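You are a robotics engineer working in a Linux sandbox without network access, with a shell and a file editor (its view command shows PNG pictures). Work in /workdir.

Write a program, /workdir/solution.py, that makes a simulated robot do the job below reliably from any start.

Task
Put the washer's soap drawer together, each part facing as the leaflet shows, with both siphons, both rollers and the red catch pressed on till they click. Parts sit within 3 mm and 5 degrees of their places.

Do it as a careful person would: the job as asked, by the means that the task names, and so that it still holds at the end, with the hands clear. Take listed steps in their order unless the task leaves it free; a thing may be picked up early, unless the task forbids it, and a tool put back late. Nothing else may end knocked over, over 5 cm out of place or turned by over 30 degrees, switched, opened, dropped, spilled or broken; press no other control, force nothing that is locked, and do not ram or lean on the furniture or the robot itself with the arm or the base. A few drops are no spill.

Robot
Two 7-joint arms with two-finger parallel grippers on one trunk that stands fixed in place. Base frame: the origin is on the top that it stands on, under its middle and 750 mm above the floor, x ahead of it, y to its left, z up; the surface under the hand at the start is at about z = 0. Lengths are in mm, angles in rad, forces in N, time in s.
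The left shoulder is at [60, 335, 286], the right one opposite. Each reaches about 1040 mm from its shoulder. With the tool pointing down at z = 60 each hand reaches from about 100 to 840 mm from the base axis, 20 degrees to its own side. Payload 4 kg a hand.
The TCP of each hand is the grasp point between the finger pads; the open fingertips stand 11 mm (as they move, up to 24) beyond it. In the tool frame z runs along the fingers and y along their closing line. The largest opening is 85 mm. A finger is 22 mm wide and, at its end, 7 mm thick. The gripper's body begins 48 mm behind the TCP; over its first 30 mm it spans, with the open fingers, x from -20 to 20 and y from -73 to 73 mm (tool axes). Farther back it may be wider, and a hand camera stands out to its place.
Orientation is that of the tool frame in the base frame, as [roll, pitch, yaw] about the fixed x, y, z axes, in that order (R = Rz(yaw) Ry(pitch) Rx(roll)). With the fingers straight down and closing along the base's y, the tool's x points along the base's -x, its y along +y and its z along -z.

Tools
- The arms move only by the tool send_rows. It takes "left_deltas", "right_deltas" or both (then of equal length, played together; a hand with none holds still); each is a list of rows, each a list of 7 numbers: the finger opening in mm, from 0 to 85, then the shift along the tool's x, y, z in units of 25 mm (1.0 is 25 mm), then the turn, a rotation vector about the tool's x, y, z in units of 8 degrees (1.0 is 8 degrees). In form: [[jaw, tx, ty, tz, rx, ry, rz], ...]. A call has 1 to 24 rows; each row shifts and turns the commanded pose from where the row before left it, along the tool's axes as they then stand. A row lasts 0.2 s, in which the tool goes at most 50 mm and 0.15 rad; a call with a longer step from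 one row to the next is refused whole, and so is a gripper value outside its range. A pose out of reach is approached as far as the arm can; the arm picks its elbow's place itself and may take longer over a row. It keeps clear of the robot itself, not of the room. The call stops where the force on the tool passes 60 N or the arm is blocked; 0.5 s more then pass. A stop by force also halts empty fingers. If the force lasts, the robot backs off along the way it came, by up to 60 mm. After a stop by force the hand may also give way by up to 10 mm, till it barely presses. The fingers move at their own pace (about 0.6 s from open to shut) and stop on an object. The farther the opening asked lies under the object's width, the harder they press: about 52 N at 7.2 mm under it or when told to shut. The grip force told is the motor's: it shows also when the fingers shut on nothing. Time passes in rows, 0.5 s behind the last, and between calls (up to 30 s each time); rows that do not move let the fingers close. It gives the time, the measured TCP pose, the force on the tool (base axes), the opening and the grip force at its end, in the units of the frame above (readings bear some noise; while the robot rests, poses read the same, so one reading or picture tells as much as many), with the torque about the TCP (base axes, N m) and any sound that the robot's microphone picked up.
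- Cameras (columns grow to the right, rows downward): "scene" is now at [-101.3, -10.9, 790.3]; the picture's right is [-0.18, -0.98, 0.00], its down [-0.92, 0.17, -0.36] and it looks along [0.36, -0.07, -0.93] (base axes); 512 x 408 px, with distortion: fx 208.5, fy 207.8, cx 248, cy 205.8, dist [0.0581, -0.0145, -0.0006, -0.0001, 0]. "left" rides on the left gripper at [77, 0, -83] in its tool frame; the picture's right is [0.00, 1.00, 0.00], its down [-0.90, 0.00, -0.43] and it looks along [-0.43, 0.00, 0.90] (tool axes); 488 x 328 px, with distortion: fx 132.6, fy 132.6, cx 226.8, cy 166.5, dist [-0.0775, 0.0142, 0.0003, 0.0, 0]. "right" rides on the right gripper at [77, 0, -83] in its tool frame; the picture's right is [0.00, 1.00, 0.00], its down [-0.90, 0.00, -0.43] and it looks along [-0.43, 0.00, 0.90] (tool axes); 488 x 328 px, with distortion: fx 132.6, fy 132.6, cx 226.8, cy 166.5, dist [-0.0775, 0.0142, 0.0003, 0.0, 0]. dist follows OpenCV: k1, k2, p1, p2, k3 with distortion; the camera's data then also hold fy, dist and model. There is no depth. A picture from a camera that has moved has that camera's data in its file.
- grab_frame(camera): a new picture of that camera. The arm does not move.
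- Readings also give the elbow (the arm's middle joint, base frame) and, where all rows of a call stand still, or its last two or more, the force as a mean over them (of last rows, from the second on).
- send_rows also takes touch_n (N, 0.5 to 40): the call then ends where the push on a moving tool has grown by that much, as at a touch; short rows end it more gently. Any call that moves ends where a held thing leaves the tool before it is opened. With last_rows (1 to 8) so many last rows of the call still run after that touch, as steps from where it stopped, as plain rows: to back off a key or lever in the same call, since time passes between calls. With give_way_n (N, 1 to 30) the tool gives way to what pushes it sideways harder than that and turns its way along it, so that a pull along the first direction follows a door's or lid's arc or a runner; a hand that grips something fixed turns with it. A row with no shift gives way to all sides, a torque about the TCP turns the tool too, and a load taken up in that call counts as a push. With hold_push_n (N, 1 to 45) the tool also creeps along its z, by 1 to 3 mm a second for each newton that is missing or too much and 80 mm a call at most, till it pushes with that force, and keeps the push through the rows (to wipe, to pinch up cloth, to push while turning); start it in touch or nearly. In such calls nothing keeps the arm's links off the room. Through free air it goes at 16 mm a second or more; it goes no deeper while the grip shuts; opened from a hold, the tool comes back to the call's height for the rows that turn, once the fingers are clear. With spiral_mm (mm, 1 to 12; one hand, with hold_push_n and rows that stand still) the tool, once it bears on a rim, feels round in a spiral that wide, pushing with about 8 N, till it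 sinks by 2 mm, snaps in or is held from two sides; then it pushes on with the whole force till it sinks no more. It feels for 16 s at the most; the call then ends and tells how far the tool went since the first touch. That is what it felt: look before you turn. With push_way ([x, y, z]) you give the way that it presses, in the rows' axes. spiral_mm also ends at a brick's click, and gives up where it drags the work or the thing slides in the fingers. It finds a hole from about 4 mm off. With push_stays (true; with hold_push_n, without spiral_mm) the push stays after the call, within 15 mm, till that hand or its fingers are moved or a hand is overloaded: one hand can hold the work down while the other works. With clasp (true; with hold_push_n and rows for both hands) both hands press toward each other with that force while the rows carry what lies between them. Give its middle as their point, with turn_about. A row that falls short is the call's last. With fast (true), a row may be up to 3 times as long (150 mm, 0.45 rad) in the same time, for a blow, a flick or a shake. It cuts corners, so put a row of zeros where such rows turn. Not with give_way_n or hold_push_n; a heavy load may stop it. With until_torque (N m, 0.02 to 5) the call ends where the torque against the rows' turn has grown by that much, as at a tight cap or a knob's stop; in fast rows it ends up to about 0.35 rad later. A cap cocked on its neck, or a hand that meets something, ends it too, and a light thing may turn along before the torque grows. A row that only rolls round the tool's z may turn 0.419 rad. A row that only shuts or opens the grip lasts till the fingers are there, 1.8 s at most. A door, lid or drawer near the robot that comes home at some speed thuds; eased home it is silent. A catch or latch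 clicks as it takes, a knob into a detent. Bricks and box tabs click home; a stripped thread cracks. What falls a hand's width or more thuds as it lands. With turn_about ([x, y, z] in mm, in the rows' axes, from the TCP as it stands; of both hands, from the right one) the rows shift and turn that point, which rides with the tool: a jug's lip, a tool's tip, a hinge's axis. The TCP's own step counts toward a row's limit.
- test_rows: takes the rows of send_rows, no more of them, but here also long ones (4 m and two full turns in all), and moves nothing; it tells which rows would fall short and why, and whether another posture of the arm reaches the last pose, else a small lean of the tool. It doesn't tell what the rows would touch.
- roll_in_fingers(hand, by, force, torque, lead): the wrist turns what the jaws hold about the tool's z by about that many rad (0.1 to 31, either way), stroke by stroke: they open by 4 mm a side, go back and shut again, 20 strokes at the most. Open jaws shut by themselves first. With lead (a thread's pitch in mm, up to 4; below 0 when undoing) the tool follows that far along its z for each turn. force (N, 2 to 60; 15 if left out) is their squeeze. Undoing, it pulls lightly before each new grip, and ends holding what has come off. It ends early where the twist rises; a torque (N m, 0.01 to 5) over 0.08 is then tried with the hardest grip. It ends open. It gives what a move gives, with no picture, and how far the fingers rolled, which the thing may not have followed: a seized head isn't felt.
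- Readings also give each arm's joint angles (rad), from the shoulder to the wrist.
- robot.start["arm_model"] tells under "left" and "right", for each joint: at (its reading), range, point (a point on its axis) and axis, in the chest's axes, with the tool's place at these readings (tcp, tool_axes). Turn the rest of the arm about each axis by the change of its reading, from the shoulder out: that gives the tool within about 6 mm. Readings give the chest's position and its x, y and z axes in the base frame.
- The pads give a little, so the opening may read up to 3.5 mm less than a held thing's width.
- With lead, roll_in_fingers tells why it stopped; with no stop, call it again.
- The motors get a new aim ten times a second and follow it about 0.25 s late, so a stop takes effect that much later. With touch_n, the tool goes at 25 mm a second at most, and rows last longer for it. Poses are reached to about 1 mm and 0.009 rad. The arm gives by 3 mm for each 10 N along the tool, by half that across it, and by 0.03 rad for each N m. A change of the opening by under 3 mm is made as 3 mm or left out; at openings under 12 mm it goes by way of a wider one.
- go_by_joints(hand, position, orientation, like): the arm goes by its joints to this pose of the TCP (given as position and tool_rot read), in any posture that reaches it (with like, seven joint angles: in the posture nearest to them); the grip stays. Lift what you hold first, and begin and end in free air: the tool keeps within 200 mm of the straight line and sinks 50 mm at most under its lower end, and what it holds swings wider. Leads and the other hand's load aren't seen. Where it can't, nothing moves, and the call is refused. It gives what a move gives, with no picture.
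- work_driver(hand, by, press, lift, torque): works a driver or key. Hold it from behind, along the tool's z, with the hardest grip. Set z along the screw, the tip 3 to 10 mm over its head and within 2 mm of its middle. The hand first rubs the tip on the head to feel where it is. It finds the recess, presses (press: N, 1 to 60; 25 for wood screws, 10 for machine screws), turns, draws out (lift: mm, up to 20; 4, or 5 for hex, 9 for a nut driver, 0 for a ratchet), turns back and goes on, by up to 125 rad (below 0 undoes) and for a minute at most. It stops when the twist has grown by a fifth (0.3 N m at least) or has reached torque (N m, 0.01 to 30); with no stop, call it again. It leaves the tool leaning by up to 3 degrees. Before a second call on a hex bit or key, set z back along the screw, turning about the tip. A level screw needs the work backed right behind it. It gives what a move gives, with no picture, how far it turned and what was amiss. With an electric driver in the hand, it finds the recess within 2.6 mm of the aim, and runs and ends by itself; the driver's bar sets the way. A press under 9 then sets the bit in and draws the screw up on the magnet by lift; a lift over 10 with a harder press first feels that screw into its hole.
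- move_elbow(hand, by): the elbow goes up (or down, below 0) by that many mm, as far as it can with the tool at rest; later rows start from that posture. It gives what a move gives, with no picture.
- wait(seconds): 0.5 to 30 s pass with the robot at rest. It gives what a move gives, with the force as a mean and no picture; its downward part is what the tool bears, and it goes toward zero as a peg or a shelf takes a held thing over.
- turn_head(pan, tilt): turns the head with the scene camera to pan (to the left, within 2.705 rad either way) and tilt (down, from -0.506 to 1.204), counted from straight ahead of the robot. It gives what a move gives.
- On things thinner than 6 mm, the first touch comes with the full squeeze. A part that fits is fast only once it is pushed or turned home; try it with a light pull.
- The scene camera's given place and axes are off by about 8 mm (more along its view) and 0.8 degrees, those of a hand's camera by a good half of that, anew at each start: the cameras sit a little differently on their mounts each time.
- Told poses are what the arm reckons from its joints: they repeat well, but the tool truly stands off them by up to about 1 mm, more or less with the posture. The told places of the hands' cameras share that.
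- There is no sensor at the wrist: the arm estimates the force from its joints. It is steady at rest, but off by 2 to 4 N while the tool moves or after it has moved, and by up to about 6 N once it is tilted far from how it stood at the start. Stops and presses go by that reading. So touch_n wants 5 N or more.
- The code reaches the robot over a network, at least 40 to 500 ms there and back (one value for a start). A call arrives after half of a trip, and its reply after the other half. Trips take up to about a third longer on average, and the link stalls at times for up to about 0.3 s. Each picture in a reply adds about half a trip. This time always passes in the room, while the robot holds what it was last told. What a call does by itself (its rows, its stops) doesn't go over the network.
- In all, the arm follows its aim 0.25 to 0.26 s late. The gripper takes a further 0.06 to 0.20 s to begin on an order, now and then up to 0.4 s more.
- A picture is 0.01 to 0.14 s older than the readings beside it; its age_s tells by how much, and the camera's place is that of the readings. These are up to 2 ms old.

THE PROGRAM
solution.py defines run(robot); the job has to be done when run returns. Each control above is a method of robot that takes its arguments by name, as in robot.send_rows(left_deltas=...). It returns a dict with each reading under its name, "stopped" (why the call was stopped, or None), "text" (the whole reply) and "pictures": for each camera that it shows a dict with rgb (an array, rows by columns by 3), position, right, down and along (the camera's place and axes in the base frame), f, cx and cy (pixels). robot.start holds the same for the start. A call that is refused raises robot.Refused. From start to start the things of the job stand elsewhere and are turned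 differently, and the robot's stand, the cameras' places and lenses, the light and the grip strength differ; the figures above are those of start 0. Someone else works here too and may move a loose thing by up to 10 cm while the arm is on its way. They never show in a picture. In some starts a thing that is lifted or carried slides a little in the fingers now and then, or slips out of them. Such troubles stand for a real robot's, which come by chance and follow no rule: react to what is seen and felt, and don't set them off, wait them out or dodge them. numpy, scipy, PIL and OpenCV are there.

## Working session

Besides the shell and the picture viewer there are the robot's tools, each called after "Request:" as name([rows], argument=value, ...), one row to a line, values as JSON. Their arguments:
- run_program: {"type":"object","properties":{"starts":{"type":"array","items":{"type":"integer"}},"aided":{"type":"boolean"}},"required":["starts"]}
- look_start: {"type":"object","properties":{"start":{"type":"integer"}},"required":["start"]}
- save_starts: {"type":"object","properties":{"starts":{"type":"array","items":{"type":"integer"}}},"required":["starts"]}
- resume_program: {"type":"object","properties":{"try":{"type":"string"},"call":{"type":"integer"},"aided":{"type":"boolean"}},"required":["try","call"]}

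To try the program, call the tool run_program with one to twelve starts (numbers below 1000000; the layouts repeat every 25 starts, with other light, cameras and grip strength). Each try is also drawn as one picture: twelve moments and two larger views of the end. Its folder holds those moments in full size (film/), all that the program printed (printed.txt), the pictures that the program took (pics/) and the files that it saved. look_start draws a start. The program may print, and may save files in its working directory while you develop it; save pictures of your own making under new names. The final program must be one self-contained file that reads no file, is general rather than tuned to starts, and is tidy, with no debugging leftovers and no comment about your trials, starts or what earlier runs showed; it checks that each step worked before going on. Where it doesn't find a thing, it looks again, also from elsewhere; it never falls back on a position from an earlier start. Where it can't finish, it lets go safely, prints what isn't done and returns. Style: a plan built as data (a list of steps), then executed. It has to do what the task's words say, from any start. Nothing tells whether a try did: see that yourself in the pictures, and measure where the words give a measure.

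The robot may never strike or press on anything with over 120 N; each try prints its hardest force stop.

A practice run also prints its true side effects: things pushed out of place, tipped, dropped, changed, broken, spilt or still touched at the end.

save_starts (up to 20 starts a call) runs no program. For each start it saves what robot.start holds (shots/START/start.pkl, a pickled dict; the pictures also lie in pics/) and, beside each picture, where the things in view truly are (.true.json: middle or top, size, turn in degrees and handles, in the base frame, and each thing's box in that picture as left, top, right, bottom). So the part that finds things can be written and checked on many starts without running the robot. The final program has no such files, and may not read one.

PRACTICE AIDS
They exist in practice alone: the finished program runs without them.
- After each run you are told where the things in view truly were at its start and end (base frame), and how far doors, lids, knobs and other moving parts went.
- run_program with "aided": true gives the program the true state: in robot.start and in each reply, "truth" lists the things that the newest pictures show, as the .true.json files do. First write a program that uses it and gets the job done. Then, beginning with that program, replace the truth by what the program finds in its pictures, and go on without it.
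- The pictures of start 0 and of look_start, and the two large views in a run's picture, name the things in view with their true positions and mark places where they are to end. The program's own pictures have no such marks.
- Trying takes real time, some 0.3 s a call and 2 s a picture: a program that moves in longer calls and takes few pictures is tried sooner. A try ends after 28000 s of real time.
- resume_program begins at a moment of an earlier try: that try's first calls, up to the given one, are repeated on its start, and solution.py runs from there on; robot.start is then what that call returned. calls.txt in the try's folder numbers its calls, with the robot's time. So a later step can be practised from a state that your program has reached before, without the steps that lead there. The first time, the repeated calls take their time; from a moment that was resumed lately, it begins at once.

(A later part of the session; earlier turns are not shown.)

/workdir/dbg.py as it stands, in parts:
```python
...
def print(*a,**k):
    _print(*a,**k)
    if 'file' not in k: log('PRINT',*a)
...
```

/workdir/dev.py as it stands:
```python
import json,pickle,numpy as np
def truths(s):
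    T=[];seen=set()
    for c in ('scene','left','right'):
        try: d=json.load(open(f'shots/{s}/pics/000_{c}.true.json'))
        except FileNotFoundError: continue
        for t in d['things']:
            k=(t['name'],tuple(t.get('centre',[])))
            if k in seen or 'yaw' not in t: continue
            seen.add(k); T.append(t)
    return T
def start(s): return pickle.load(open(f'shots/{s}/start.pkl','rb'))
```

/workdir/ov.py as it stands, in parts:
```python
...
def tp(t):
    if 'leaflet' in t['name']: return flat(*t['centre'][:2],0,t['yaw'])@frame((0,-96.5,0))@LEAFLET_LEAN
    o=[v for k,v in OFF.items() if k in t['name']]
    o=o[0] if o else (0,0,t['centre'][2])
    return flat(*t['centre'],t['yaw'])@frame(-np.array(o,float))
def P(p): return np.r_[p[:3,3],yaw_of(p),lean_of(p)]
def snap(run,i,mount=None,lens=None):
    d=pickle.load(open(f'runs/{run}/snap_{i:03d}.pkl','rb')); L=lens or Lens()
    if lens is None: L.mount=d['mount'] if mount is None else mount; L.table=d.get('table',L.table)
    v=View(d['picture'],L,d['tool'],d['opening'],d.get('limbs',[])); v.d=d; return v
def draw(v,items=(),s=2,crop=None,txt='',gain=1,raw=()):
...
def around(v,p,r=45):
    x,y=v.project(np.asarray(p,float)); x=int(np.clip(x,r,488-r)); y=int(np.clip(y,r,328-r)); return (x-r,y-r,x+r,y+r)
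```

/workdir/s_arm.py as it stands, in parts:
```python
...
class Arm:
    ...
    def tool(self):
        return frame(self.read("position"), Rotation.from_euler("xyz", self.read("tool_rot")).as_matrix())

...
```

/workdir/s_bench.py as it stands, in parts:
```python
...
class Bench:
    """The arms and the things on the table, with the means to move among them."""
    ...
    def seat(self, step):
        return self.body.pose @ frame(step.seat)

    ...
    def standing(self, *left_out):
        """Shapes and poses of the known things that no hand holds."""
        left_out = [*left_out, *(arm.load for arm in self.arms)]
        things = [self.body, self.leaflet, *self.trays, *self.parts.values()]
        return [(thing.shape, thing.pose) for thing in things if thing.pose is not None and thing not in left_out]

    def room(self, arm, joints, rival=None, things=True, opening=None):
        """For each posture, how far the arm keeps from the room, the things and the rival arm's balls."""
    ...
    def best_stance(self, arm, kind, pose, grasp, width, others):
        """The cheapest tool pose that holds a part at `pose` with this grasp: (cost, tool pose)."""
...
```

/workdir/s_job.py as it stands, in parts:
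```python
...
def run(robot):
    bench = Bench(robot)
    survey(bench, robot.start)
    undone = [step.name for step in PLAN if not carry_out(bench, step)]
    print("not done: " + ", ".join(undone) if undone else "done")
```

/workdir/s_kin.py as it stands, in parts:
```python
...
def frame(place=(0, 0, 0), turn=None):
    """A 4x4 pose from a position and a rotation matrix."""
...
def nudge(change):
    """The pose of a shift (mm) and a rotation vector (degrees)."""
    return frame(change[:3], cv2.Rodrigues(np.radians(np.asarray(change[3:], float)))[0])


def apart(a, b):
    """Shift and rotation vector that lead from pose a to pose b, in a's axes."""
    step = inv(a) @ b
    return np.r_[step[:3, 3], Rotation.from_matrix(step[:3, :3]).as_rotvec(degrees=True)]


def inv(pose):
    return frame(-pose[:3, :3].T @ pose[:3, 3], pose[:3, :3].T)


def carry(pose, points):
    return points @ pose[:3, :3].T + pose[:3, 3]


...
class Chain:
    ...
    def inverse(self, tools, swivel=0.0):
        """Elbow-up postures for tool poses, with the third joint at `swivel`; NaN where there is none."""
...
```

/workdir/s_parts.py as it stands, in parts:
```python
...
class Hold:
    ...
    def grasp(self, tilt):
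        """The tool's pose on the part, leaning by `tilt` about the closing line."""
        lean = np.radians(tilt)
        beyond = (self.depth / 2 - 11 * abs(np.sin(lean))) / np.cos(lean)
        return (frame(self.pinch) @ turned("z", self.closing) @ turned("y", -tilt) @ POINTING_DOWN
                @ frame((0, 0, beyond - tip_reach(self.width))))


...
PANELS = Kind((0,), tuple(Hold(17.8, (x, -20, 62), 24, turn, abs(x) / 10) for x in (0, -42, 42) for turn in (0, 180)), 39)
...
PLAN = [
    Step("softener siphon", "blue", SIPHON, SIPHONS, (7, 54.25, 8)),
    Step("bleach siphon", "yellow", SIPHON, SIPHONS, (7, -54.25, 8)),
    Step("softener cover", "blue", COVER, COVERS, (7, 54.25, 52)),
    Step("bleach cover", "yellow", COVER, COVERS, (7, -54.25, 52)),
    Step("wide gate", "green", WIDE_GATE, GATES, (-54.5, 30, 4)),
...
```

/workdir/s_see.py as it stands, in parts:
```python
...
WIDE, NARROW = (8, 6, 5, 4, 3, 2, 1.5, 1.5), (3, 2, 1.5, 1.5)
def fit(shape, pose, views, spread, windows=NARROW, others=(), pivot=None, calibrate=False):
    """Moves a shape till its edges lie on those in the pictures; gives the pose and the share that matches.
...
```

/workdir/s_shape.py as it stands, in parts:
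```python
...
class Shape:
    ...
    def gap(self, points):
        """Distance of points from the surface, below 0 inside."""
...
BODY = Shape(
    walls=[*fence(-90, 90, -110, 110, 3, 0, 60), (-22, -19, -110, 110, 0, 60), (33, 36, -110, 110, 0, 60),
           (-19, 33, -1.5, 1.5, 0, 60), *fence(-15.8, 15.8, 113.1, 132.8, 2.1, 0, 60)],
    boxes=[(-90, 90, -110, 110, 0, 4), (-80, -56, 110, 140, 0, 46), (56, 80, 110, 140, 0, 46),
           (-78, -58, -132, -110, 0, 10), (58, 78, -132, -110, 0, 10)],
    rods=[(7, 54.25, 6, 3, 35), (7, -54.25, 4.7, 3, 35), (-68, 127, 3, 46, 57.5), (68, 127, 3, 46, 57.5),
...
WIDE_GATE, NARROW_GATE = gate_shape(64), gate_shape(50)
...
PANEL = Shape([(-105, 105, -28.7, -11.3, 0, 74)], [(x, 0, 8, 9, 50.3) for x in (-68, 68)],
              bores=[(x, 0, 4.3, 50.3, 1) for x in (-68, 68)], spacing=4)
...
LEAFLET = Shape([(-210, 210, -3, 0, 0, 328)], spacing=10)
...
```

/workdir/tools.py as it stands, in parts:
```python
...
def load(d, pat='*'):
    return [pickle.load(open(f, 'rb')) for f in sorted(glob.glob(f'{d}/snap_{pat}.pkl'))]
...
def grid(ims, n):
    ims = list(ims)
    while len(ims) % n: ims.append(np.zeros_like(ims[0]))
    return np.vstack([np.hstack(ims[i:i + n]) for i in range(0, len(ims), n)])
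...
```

View /workdir/o.png

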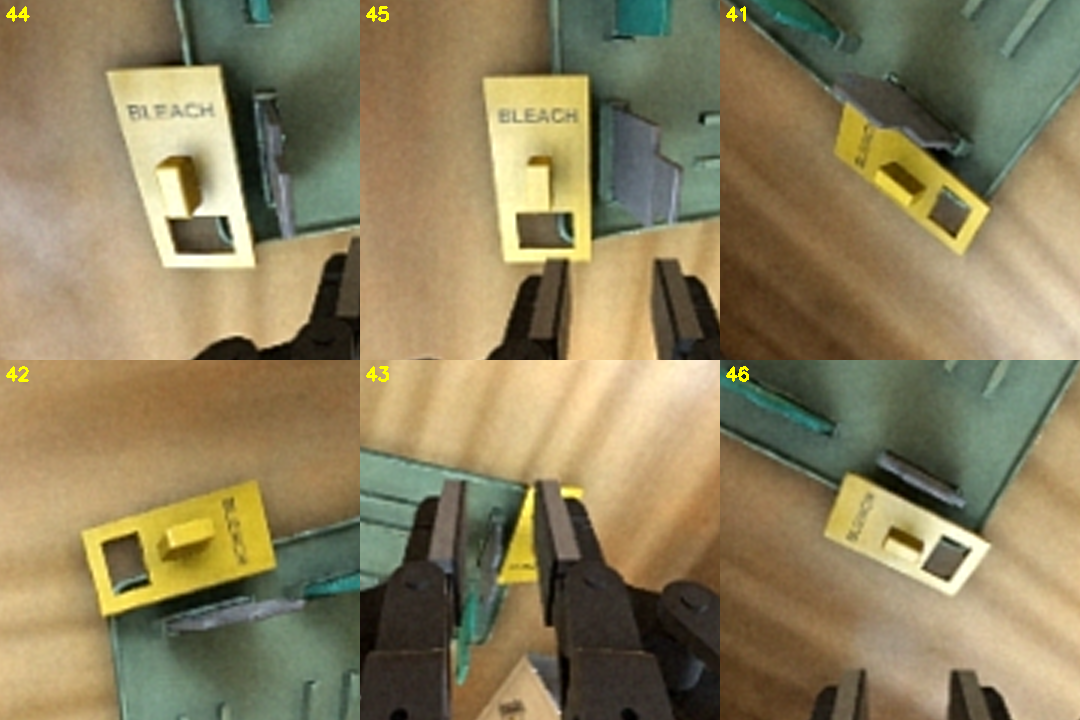

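```bash
cd /workdir && grep -n -A22 ">> insert softener cover" runs/018_start21/log.txt | cut -c1-250; grep FINAL runs/018_start21/log.txt; grep -A18 ">> take front panel" runs/018_start21/log.txt | cut -c1-200;  grep -A20 ">> insert left roller" runs/018_start13/log.txt | cut -c1-200 | tail -12; grep FINAL runs/018_start13/log.txt
```

```text
113:[278 c91] >> insert softener cover left
114-[285 c92]    lJ  at [315.5 235.2 185.2] F [ 1.  -0.6 -0.3] w 11.9 g 40.3 
115-[285 c93] confirm drawer body ok v[29] sup 0.95 col 1.22 lin 0.70 shown 0.81 [368.5 218.3   0.   78.8   0. ] err [ 0.1 -0.6  0.  -0.   0.  -0.2] tilt 0
116-[285 c93] grasp softener cover v29 sup 0.94 [ 0.4 -0.   1.5] 0.0 true [ 0.8  0.1 -0.2] tilt 1
117-[289 c94]    l {'touch_n': 10} at [316.1 235.5  99.5] F [ 1.8  0.3 -1.4] w 11.9 g 41.1 
118-[289 c95] confirm drawer body ok v[30] sup 0.95 col 0.93 lin 0.53 shown 0.74 [369.  218.1   0.   78.8   0. ] err [ 0.  -1.1  0.  -0.  -0.  -0.2] tilt 0
119-[289 c95] grasp softener cover v30 sup 0.88 [ 0.  -0.   1.6] -0.8 true [1.3 0.3 0.1] tilt 1
120-[290 c96]    l {'touch_n': 10} at [317.9 234.9  94.4] F [ 0.3 -0.2  0. ] w 11.9 g 40.7 
121-[291 c97]    l  at [317.8 235.   94.1] F [0.3 0.6 0.2] w 11.9 g 40.7 
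122-[292 c98]    l {'touch_n': 7} at [317.7 235.3  91.7] F [ 0.   0.2 -1.1] w 11.9 g 40.6 ["stopped in row 2 (left hand): TOUCH; the commanded pose now lies on the row's line, as far along as the tool got"]
123-[297 c99]    l {'hold_push_n': 10.0, 'spiral_mm': 2.5} at [316.9 236.4  82.6] F [-1.2  0.  -0.3] w 11.9 g 40.9 ['the left tool went since the first touch: [-1.1, 1.3, -8.6]', 'stopped in row 8 (left hand): it sank and bears again, or is held from
124-[298 c100]    lJ  at [316.9 236.6  82.6] F [-1.1 -0.1 -0.1] w 11.9 g 40.6 
125-[299 c101]    l  at [316.9 236.6  82.6] F [-1.  -0.1  0. ] w 20.9 g 0.0 
126-[300 c102]    l  at [317.1 236.5 112.5] F [-0.3  0.3 -0.3] w 20.9 g 0.0 
127-[301 c103]    l  at [316.9 236.5 132.8] F [ 1.4 -0.4 -1. ] w 20.9 g 0.0 
128-[302 c104]    l  at [317.4 236.4 185.2] F [-0.3 -1.1 -0.7] w 20.9 g 0.0 
129-[302 c104] >> take bleach cover
130-[308 c105]    lJ  at [449.  456.6 134.6] F [1.1 0.3 1.4] w 20.9 g 0.0 
131-[310 c107]    l  at [381.7 423.4 135.2] F [ 1.1 -0.5  0.9] w 25.5 g 0.1 
132-[310 c108] confirm bleach cover ok v[31, 32] sup 0.96 col 1.24 lin 0.78 shown 0.99 [382.4 423.2  12.1  25.7   1.4] err [ 0.5 -0.1  0.1 -0.6 -1.3 -0.3] tilt 0
133-[314 c109]    l {'touch_n': 10} at [381.6 422.9  62.5] F [ 0.8 -0.7  0.7] w 20.9 g 0.0 
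134-[314 c110] confirm bleach cover ok v[31, 33] sup 0.95 col 1.39 lin 0.84 shown 0.80 [382.2 423.4  11.7  26.2   1.2] err [ 0.3  0.3 -0.3 -1.2 -0.3  0.2] tilt 0
135-[315 c111]    l {'touch_n': 8} at [381.7 423.5  42.9] F [ 0.3 -0.5  0.6] w 20.9 g 0.1 
[567 c257] FINAL softener siphon [-0.1 -0.7  0.   0.   0.  89.   0. ]
[567 c257] FINAL bleach siphon [-0.6 -0.7  0.   0.   0.  51.   0. ]
[567 c257] FINAL softener cover [ 0.3 -2.7 -1.   0.   0.   0.  11. ]
[567 c257] FINAL bleach cover [-0.6 -0.7  0.   0.   0.   0.   0. ]
[567 c257] FINAL wide gate [-1.1  0.   0.5  0.   0.   0.   0. ]
[567 c257] FINAL narrow gate [  -1.    -1.     0.5   -0.    -0.  -180.     0. ]
[567 c257] FINAL left roller [ 1.  -0.2  0.   0.   0.  51.   0. ]
[567 c257] FINAL right roller [ 1.1 -1.   0.   0.   0.  56.   0. ]
[567 c257] FINAL release catch [ 0.3 -1.6  0.   0.   0.   0.   0. ]
[567 c257] FINAL front panel [-507.2  259.7  111.     0.     0.    25.     0. ]
[531 c233] >> take front panel
[538 c234]    rJ  at [ 252.7 -380.4  340. ] F [ 3.  -0.3  1.2] w 32.8 g 0.0 
[545 c235]    lJ  at [ 382.9 -131.9  135.2] F [ 1.5  0.2 -2. ] w 12.8 g 0.0 
[546 c237]    l  at [ 367.6 -205.8  134. ] F [ 0.5 -0.7 -1.4] w 31.9 g 0.0 
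[546 c238] confirm front panel ok v[61, 62] sup 0.93 col 1.06 lin 0.73 shown 0.90 [ 371.2 -186.4    3.4  -11.7    0. ] err [ 1.1 -0.4 -0.6  0.  -0.   0.3] tilt 0
[549 c239]    l {'touch_n': 10} at [ 366.7 -206.1  106.9] F [ 1.2 -1.2 -0.3] w 26.7 g 0.2 
[549 c240] confirm front panel ok v[61, 63] sup 0.94 col 1.03 lin 0.70 shown 0.86 [ 371.2 -186.5    3.2  -11.7    0. ] err [ 1.2 -0.5 -0.8  0.  -0.   0.3] tilt 0
[551 c241]    l {'touch_n': 8} at [ 366.9 -206.1   76. ] F [-0.1 -0.4 -0.5] w 26.7 g 0.1 
[552 c242]    l  at [ 368.1 -205.7   77.8] F [-0.6  0.4 -0.1] w 26.7 g 0.1 
[552 c243]    l  at [ 367.  -206.1   77.9] F [ 1.  -0.6 -0.3] w 26.7 g 0.1 
[553 c244]    l  at [ 366.9 -206.2   76.8] F [ 0.2 -0.7 -0.5] w 26.7 g 0.0 
[554 c245]    l  at [ 366.9 -206.2   76.8] F [ 0.3 -0.8 -0.5] w 18.0 g 40.5 
[555 c246]    l  at [ 367.2 -206.6   96.6] F [ 1.5 -0.1 -1.7] w 18.0 g 41.2 
[556 c247]    l  at [ 367.3 -206.1  184.9] F [ 1.4 -0.8 -1.1] w 18.0 g 40.6 
[556 c247] took left Hold(width=17.8, pinch=(0, -20, 62), depth=24, closing=0, cost=0.0) tilt 0 detour False
[556 c247] >> insert front panel left
[556 c247] PRINT front panel: the left hand can't bring the front panel to its seat
[556 c247] >> insert front panel left
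[556 c247] PRINT front panel: the left hand can't bring the front panel to its seat
[459 c189]    r  at [283.6  -3.   86.5] F [-0.3  0.3 -1.5] w 24.0 g 46.5 
[460 c190]    r  at [282.9  -3.8  86.6] F [-0.3  0.4 -1.9] w 24.0 g 46.9 
[462 c191]    r {'touch_n': 7} at [282.7  -3.3  72.5] F [-0.9 -0.4  0.1] w 24.0 g 47.1 ["stopped in row 4 (right hand): TOUCH; the commanded pose now lies on the row's line, as far along as the tool g
[464 c192]    r {'hold_push_n': 37.68} at [282.5  -2.7  69.1] F [-5.8 -7.6 38.5] w 24.0 g 46.8 ['heard: snap']
[465 c193]    rJ  at [282.4  -2.8  69.5] F [-1.5 -0.7  1.5] w 24.0 g 46.9 ['heard: pop']
[466 c194]    r  at [282.5  -2.7  68.8] F [-0.6 -0.9 -1.4] w 32.7 g 0.0 
[467 c195]    r  at [282.2  -2.6  98.8] F [-0.3 -0.3 -2. ] w 32.7 g 0.2 
[468 c196]    r  at [282.2  -2.8 119.2] F [-0.2  0.9 -1.5] w 32.7 g 0.1 
[470 c197]    r  at [282.   -3.1 184.8] F [ 0.5 -0.3 -2. ] w 32.7 g 0.1 
[470 c197] >> take right roller
[477 c198]    rJ  at [ 579.  -491.2  134.5] F [ 0.9  0.6 -0.8] w 32.7 g 0.1 
[479 c200]    r  at [ 554.9 -420.2  135.7] F [ 0.5  0.4 -1.9] w 37.5 g 0.1 
[585 c266] FINAL softener siphon [  0.5   0.1   0.    0.    0.  121.    0. ]
[585 c266] FINAL bleach siphon [  0.5  -1.4   0.    0.    0.  -52.    0. ]
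[585 c266] FINAL softener cover [ 1.5  0.3 -0.   0.   0.   0.   0. ]
[585 c266] FINAL bleach cover [ 0.1  0.6 -0.   0.   0.   0.   0. ]
[585 c266] FINAL wide gate [0.5 0.2 0.5 0.  0.  0.  0. ]
[585 c266] FINAL narrow gate [  1.3  -0.5   0.5   0.    0.  180.    0. ]
[585 c266] FINAL left roller [ 1.2  0.5  1.   0.   0.  -2.   0. ]
[585 c266] FINAL right roller [  0.9  -0.6   0.    0.    0.  -15.    0. ]
[585 c266] FINAL release catch [ 1.  -0.8  0.   0.   0.   0.   0. ]
[585 c266] FINAL front panel [-0.7 -1.2 -0.   0.   0.   0.   1. ]
```

```bash
cd /workdir && cat > fk.py <<'E'
from ov import *
import dev
class FakeRobot:
    class Refused(Exception): pass
    def __init__(s,start): s.start=start
def bench_at(run,i):
    s=int(run.split('start')[1]); b=Bench(FakeRobot(dev.start(s%25))); v=snap(run,i)
    for t,p in zip([b.body,b.leaflet,*b.trays,*b.parts.values()],v.d['known'].values()): t.pose=p
    return b,v
E
cat > c4.py <<'E'
from fk import *
b,v=bench_at('018_start21',63); st=PLAN[-1]; arm=b.arms[0]; part=b.parts[st]
print(P(b.leaflet.pose),P(b.body.pose))
hold=PANELS.holds[0]; tool=b.seat(st)@hold.grasp(0)
print(b.best_stance(arm,st.kind,b.seat(st),hold.grasp(0),hold.width,b.standing(part))[0])
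print(LEAFLET.gap(carry(inv(b.leaflet.pose)@b.seat(st),PANEL.points)).min())
j=arm.chain.inverse(tool); print(j,b.room(arm,j,things=False))
arm.load,arm.hold,arm.grasp=part,hold,hold.grasp(0); print(b.room(arm,j,things=False))
cv2.imwrite('o.png',tools.grid([draw(snap('018_start21',i),[],2,None,str(i)) for i in (58,59)],2))
E
OMP_NUM_THREADS=1 python c4.py; python -c "
from ov import *
from dev import *
for s in range(25):
    T={t['name']:t for t in truths(s)}
    if 'soap drawer leaflet' not in T: continue
    lf=tp(T['soap drawer leaflet']); bd=tp(T['soap drawer body'])
    print(s, round(LEAFLET.gap(carry(inv(lf)@bd@frame((0,-122,1)),PANEL.points)).min()), round(LEAFLET.gap(carry(inv(lf)@bd,BODY.points)).min()),end=' | ')
"
```

```text
[543.14 153.49   0.   -89.83  36.  ] [369.29 219.27   0.    77.98   0.  ]
0.4531300021489142
2.1821779963568417
[[0.3  0.66 0.   1.74 0.   0.73 1.48]] [14.36]
[-2.04]
0 319 73 | 1 39 64 | 2 115 84 | 3 20 39 | 4 309 55 | 5 263 21 | 6 301 49 | 7 45 63 | 8 292 38 | 9 5 33 | 10 -1 20 | 11 324 70 | 12 268 20 | 13 258 46 | 14 3 36 | 15 272 18 | 16 275 48 | 17 58 75 | 18 283 43 | 19 231 34 | 20 56 76 | 21 2 25 | 22 82 98 | 23 292 38 | 24 293 49 | 
```

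View /workdir/o.png

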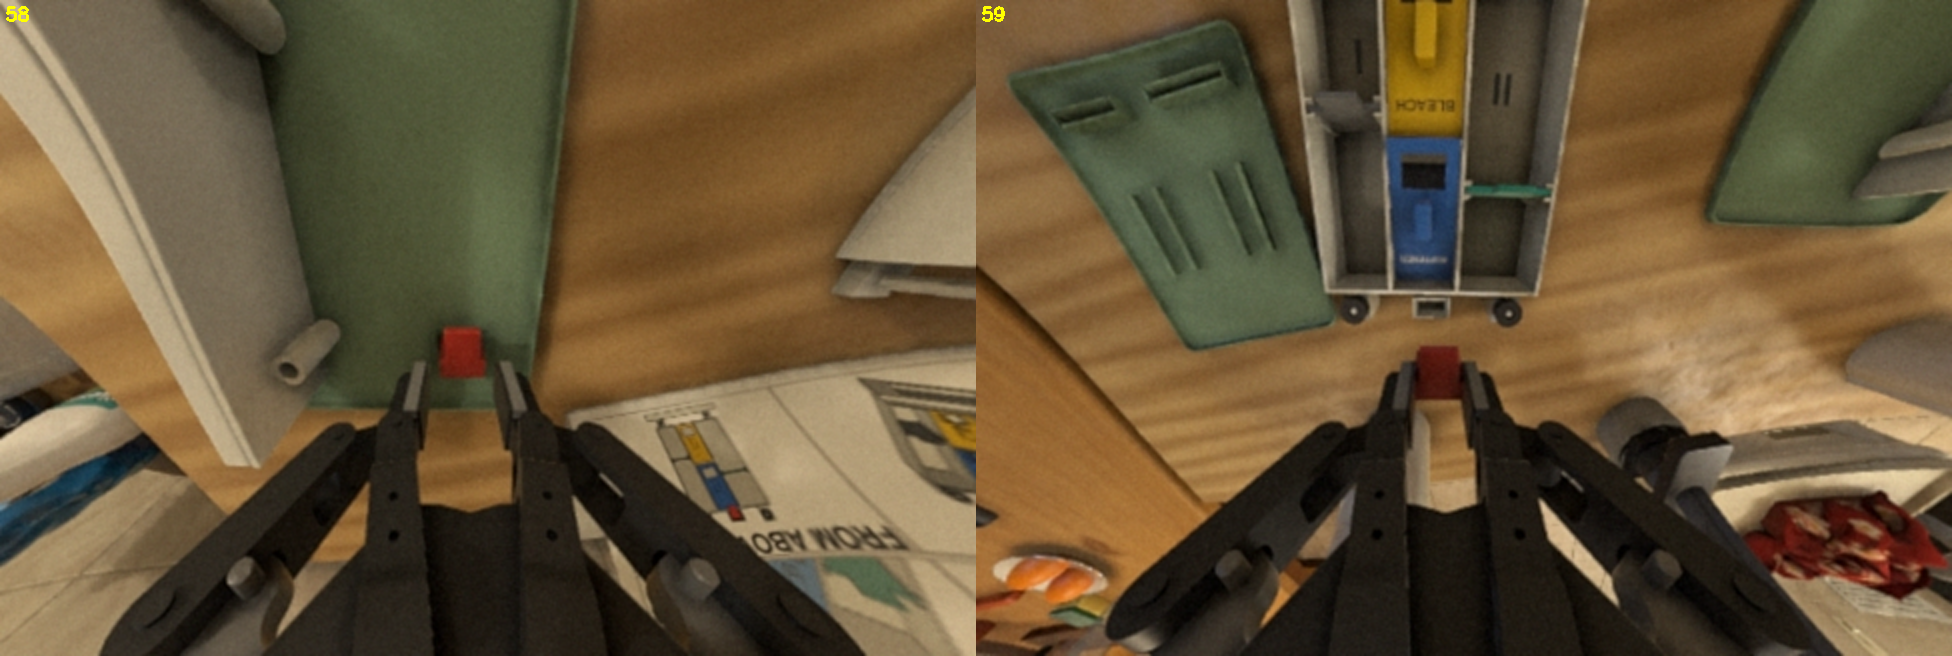

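```bash
cd /workdir && grep "narrow gate" runs/018_start13/log.txt | cut -c1-170; cat > c3.py <<'E'
from ov import *
run='018_start13'
ims=[]
for i in (41,42,43):
    v=snap(run,i); t=[t for t in v.d['truth'] if t['name']=='narrow gate'][0]
    c=around(v,t['centre'],60)
    ims.append(draw(v,[(NARROW_GATE,tp(t))],5,c,str(i)))
for i in (41,42,43):
    v=snap(run,i); t=[t for t in v.d['truth'] if t['name']=='narrow gate'][0]
    c=around(v,t['centre'],60)
    ims.append(draw(v,[(NARROW_GATE,snap(run,44).d['known']['narrow gate9'])],5,c,str(i)))
cv2.imwrite('o.png',tools.grid(ims,3))
E
OMP_NUM_THREADS=1 python c3.py
```

```text
[128 c30] locate narrow gate ok v[4, 6, 8] sup 0.65 col 0.73 lin 0.25 shown 0.83 [212.8 194.6   3.6 134.1   0. ] err [ 0.9  0.3 -0.9  0.   0.  -1.9] tilt 0
[360 c148] >> take narrow gate
[375 c152] confirm narrow gate ok v[41, 42] sup 0.68 col 0.85 lin 0.47 shown 1.00 [208.  196.    0.  134.6   0. ] err [-3.6 -2.1 -4.5 -0.   0.  -1.4] tilt 0 <<<<
[377 c154] confirm narrow gate ok v[41, 43] sup 0.75 col 0.75 lin 0.45 shown 1.00 [206.6 196.    0.  136.2   0. ] err [-4.6 -3.  -4.5  0.  -0.   0.2] tilt 0 <<<<
[385 c160] >> insert narrow gate right
[399 c162] grasp narrow gate v44 sup 0.74 [-0.   0.   0.1] 0.1 true [ 3.6 -0.8 -4. ] tilt 0
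[401 c164] grasp narrow gate v45 sup 0.86 [-0.   0.   0.5] -0.2 true [ 4.  -0.4 -3.9] tilt 0
[585 c266] FINAL narrow gate [  1.3  -0.5   0.5   0.    0.  180.    0. ]
```

View /workdir/o.png

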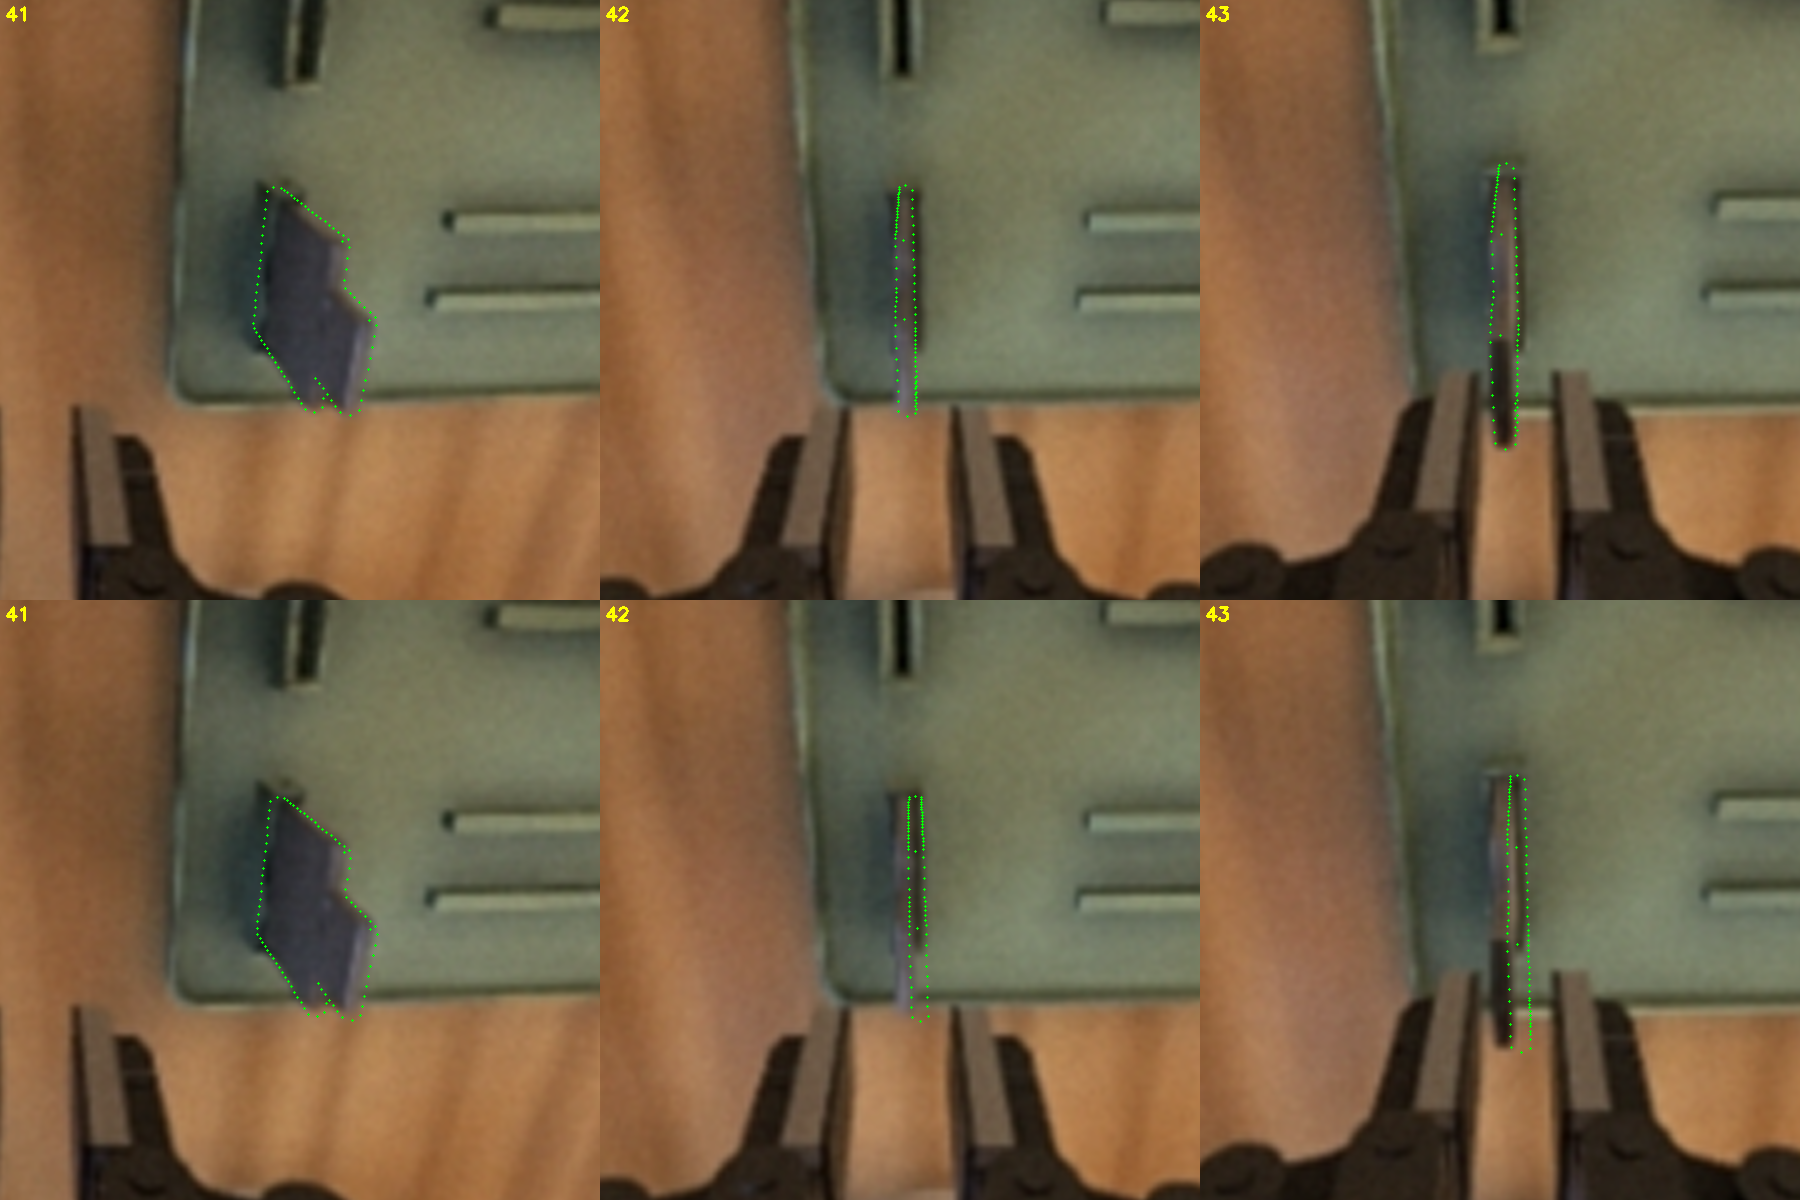

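```bash
cd /workdir && cat > g1.py <<'E'
from ov import *
import sys,collections
def cases(pat):
    for f in sorted(glob.glob(f'runs/{pat}/snap_*.pkl')):
        d=pickle.load(open(f,'rb'))
        if d.get('load'):
            run=f.split('/')[1]; yield run,int(f[-7:-4]),d
ST={s.name:s for s in PLAN}
SNUG=np.array([.7,.3,1,.01,.7,.01]); LOOSE=np.array([1.0,.3,4,.01,4,.01])
def regrasp(step,pose,view,others):
    shape=step.shape; pivot=frame(carry(view.tool,np.array([0,0,14.])),view.tool[:3,:3])
    _,s0=fit(shape,pose,[view],SNUG,(2,1.5,1.5),others,pivot)
    fits=[fit(shape,pivot@nudge((0,0,dz,0,ry,0))@inv(pivot)@pose,[view],LOOSE,WIDE[3:],others,pivot) for dz,ry in ((0,0),(5,0),(0,8),(0,-8))]
    p,s=max(fits,key=lambda f:f[1])
    return s0,s,p,pivot
if __name__=='__main__':
  R=collections.defaultdict(list)
  for run,i,d in cases('018*'):
    v=snap(run,i); st=ST[d['load']]; pose=d['tool']@inv(d['grasp']); others=[(BODY,d['known']['drawer body0'])]
    pv=frame(carry(v.tool,np.array([0,0,14.])),v.tool[:3,:3])
    for pert in ((0,0,0),(0,3,0),(0,6,0),(0,0,8),(3,0,0)):
        wrong=pv@inv(nudge((pert[0],0,pert[1],0,pert[2],0)))@inv(pv)@pose
        s0,s,p,pivot=regrasp(st,wrong,v,others)
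        e=apart(np.eye(4),inv(pv)@p@inv(pose)@pv)
        R[st.name.split()[-1],pert].append((s0,s,e[0],e[2],e[4]))
  for k,r in sorted(R.items()):
    r=np.array(r); print(f'{k[0]:7s}',k[1],len(r),'s0 %.2f s %.2f gain %.2f..%.2f'%(r[:,0].mean(),r[:,1].mean(),(r[:,1]-r[:,0]).min(),(r[:,1]-r[:,0]).max()),'err mean',r[:,2:].mean(0).round(1),'sd',r[:,2:].std(0).round(1))
E
OMP_NUM_THREADS=1 python g1.py; grep -h -i "slid\|in-hand\|inhand" runs/013_start18/*.txt | head -5 | cut -c1-200
```

```text
catch   (0, 0, 0) 8 s0 0.80 s 0.87 gain 0.00..0.26 err mean [-0.   0.8 -0.3] sd [0.3 0.9 4.4]
catch   (0, 0, 8) 8 s0 0.70 s 0.86 gain -0.01..0.30 err mean [-0.1  1.  -3.5] sd [0.3 0.9 2.7]
catch   (0, 3, 0) 8 s0 0.57 s 0.86 gain 0.07..0.42 err mean [-0.1  0.4 -0.8] sd [0.4 1.2 2.1]
catch   (0, 6, 0) 8 s0 0.42 s 0.84 gain 0.22..0.81 err mean [-0.   0.5 -0.6] sd [0.3 1.3 1.7]
catch   (3, 0, 0) 8 s0 0.61 s 0.85 gain 0.09..0.54 err mean [-2.7  3.7  2.8] sd [0.5 1.1 5.1]
cover   (0, 0, 0) 14 s0 0.88 s 0.92 gain -0.02..0.09 err mean [ 0.4 -0.1 -1.5] sd [0.6 1.8 2.2]
cover   (0, 0, 8) 14 s0 0.71 s 0.91 gain 0.06..0.34 err mean [ 0.7 -0.6 -2.2] sd [0.7 1.6 2.6]
cover   (0, 3, 0) 14 s0 0.76 s 0.92 gain -0.01..0.35 err mean [ 0.6 -0.3 -1.9] sd [0.6 1.9 2.6]
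cover   (0, 6, 0) 14 s0 0.53 s 0.92 gain 0.09..0.71 err mean [ 1.  -1.5 -3.1] sd [0.8 2.  3. ]
cover   (3, 0, 0) 14 s0 0.65 s 0.89 gain 0.10..0.36 err mean [-0.4  0.9  0.5] sd [0.6 1.1 2.4]
gate    (0, 0, 0) 16 s0 0.83 s 0.89 gain -0.03..0.23 err mean [-0.1  0.9 -1.7] sd [0.2 2.9 4. ]
gate    (0, 0, 8) 16 s0 0.75 s 0.91 gain -0.01..0.44 err mean [-0.   1.9 -4.2] sd [0.3 2.9 7.2]
gate    (0, 3, 0) 16 s0 0.81 s 0.88 gain -0.06..0.25 err mean [ 0.  -0.5 -1.1] sd [0.3 2.  3.3]
gate    (0, 6, 0) 16 s0 0.77 s 0.88 gain 0.05..0.27 err mean [ 0.1 -2.7 -0.3] sd [0.5 2.5 3.6]
gate    (3, 0, 0) 16 s0 0.83 s 0.92 gain 0.00..0.26 err mean [-2.9  2.5  1.7] sd [0.4 2.2 2.5]
panel   (0, 0, 0) 7 s0 0.85 s 0.90 gain 0.01..0.09 err mean [-0.   0.1  0.2] sd [0.6 0.6 0.5]
panel   (0, 0, 8) 7 s0 0.47 s 0.89 gain 0.28..0.62 err mean [-0.  -0.1  0. ] sd [0.6 0.7 0.7]
panel   (0, 3, 0) 7 s0 0.82 s 0.90 gain 0.02..0.15 err mean [ 0.2 -1.4 -1. ] sd [0.7 1.5 1.7]
panel   (0, 6, 0) 7 s0 0.69 s 0.89 gain 0.09..0.27 err mean [ 0.2 -1.7 -1.1] sd [0.7 1.5 1.7]
panel   (3, 0, 0) 7 s0 0.61 s 0.69 gain -0.04..0.34 err mean [-2.5 -1.3 -0.7] sd [0.9 2.1 2.3]
roller  (0, 0, 0) 14 s0 0.90 s 0.92 gain 0.00..0.07 err mean [-0.5  0.7 -0.1] sd [0.2 0.8 1.4]
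roller  (0, 0, 8) 14 s0 0.67 s 0.92 gain 0.04..0.44 err mean [-0.4  0.8 -1.5] sd [0.2 0.7 1.3]
roller  (0, 3, 0) 14 s0 0.55 s 0.92 gain 0.02..0.62 err mean [-0.3  0.5 -0.2] sd [0.3 0.7 1.2]
roller  (0, 6, 0) 14 s0 0.30 s 0.91 gain 0.42..0.76 err mean [-0.4  0.6 -0.4] sd [0.2 0.7 0.7]
roller  (3, 0, 0) 14 s0 0.39 s 0.93 gain 0.09..0.78 err mean [-2.2  3.  -0. ] sd [0.2 0.9 2.7]
siphon  (0, 0, 0) 16 s0 0.83 s 0.90 gain -0.02..0.22 err mean [-0.2 -0.2  1.8] sd [0.4 0.7 2. ]
siphon  (0, 0, 8) 16 s0 0.54 s 0.89 gain 0.13..0.66 err mean [-0.2 -0.1 -1.1] sd [0.4 1.  4.8]
siphon  (0, 3, 0) 16 s0 0.70 s 0.90 gain 0.06..0.36 err mean [-0.2 -0.4  1.4] sd [0.4 0.8 1.6]
siphon  (0, 6, 0) 16 s0 0.44 s 0.88 gain 0.22..0.75 err mean [-0.2 -0.6  0.9] sd [0.4 0.8 1. ]
siphon  (3, 0, 0) 16 s0 0.59 s 0.91 gain 0.01..0.57 err mean [-2.7  2.3  2.2] sd [0.3 0.7 2.5]
```

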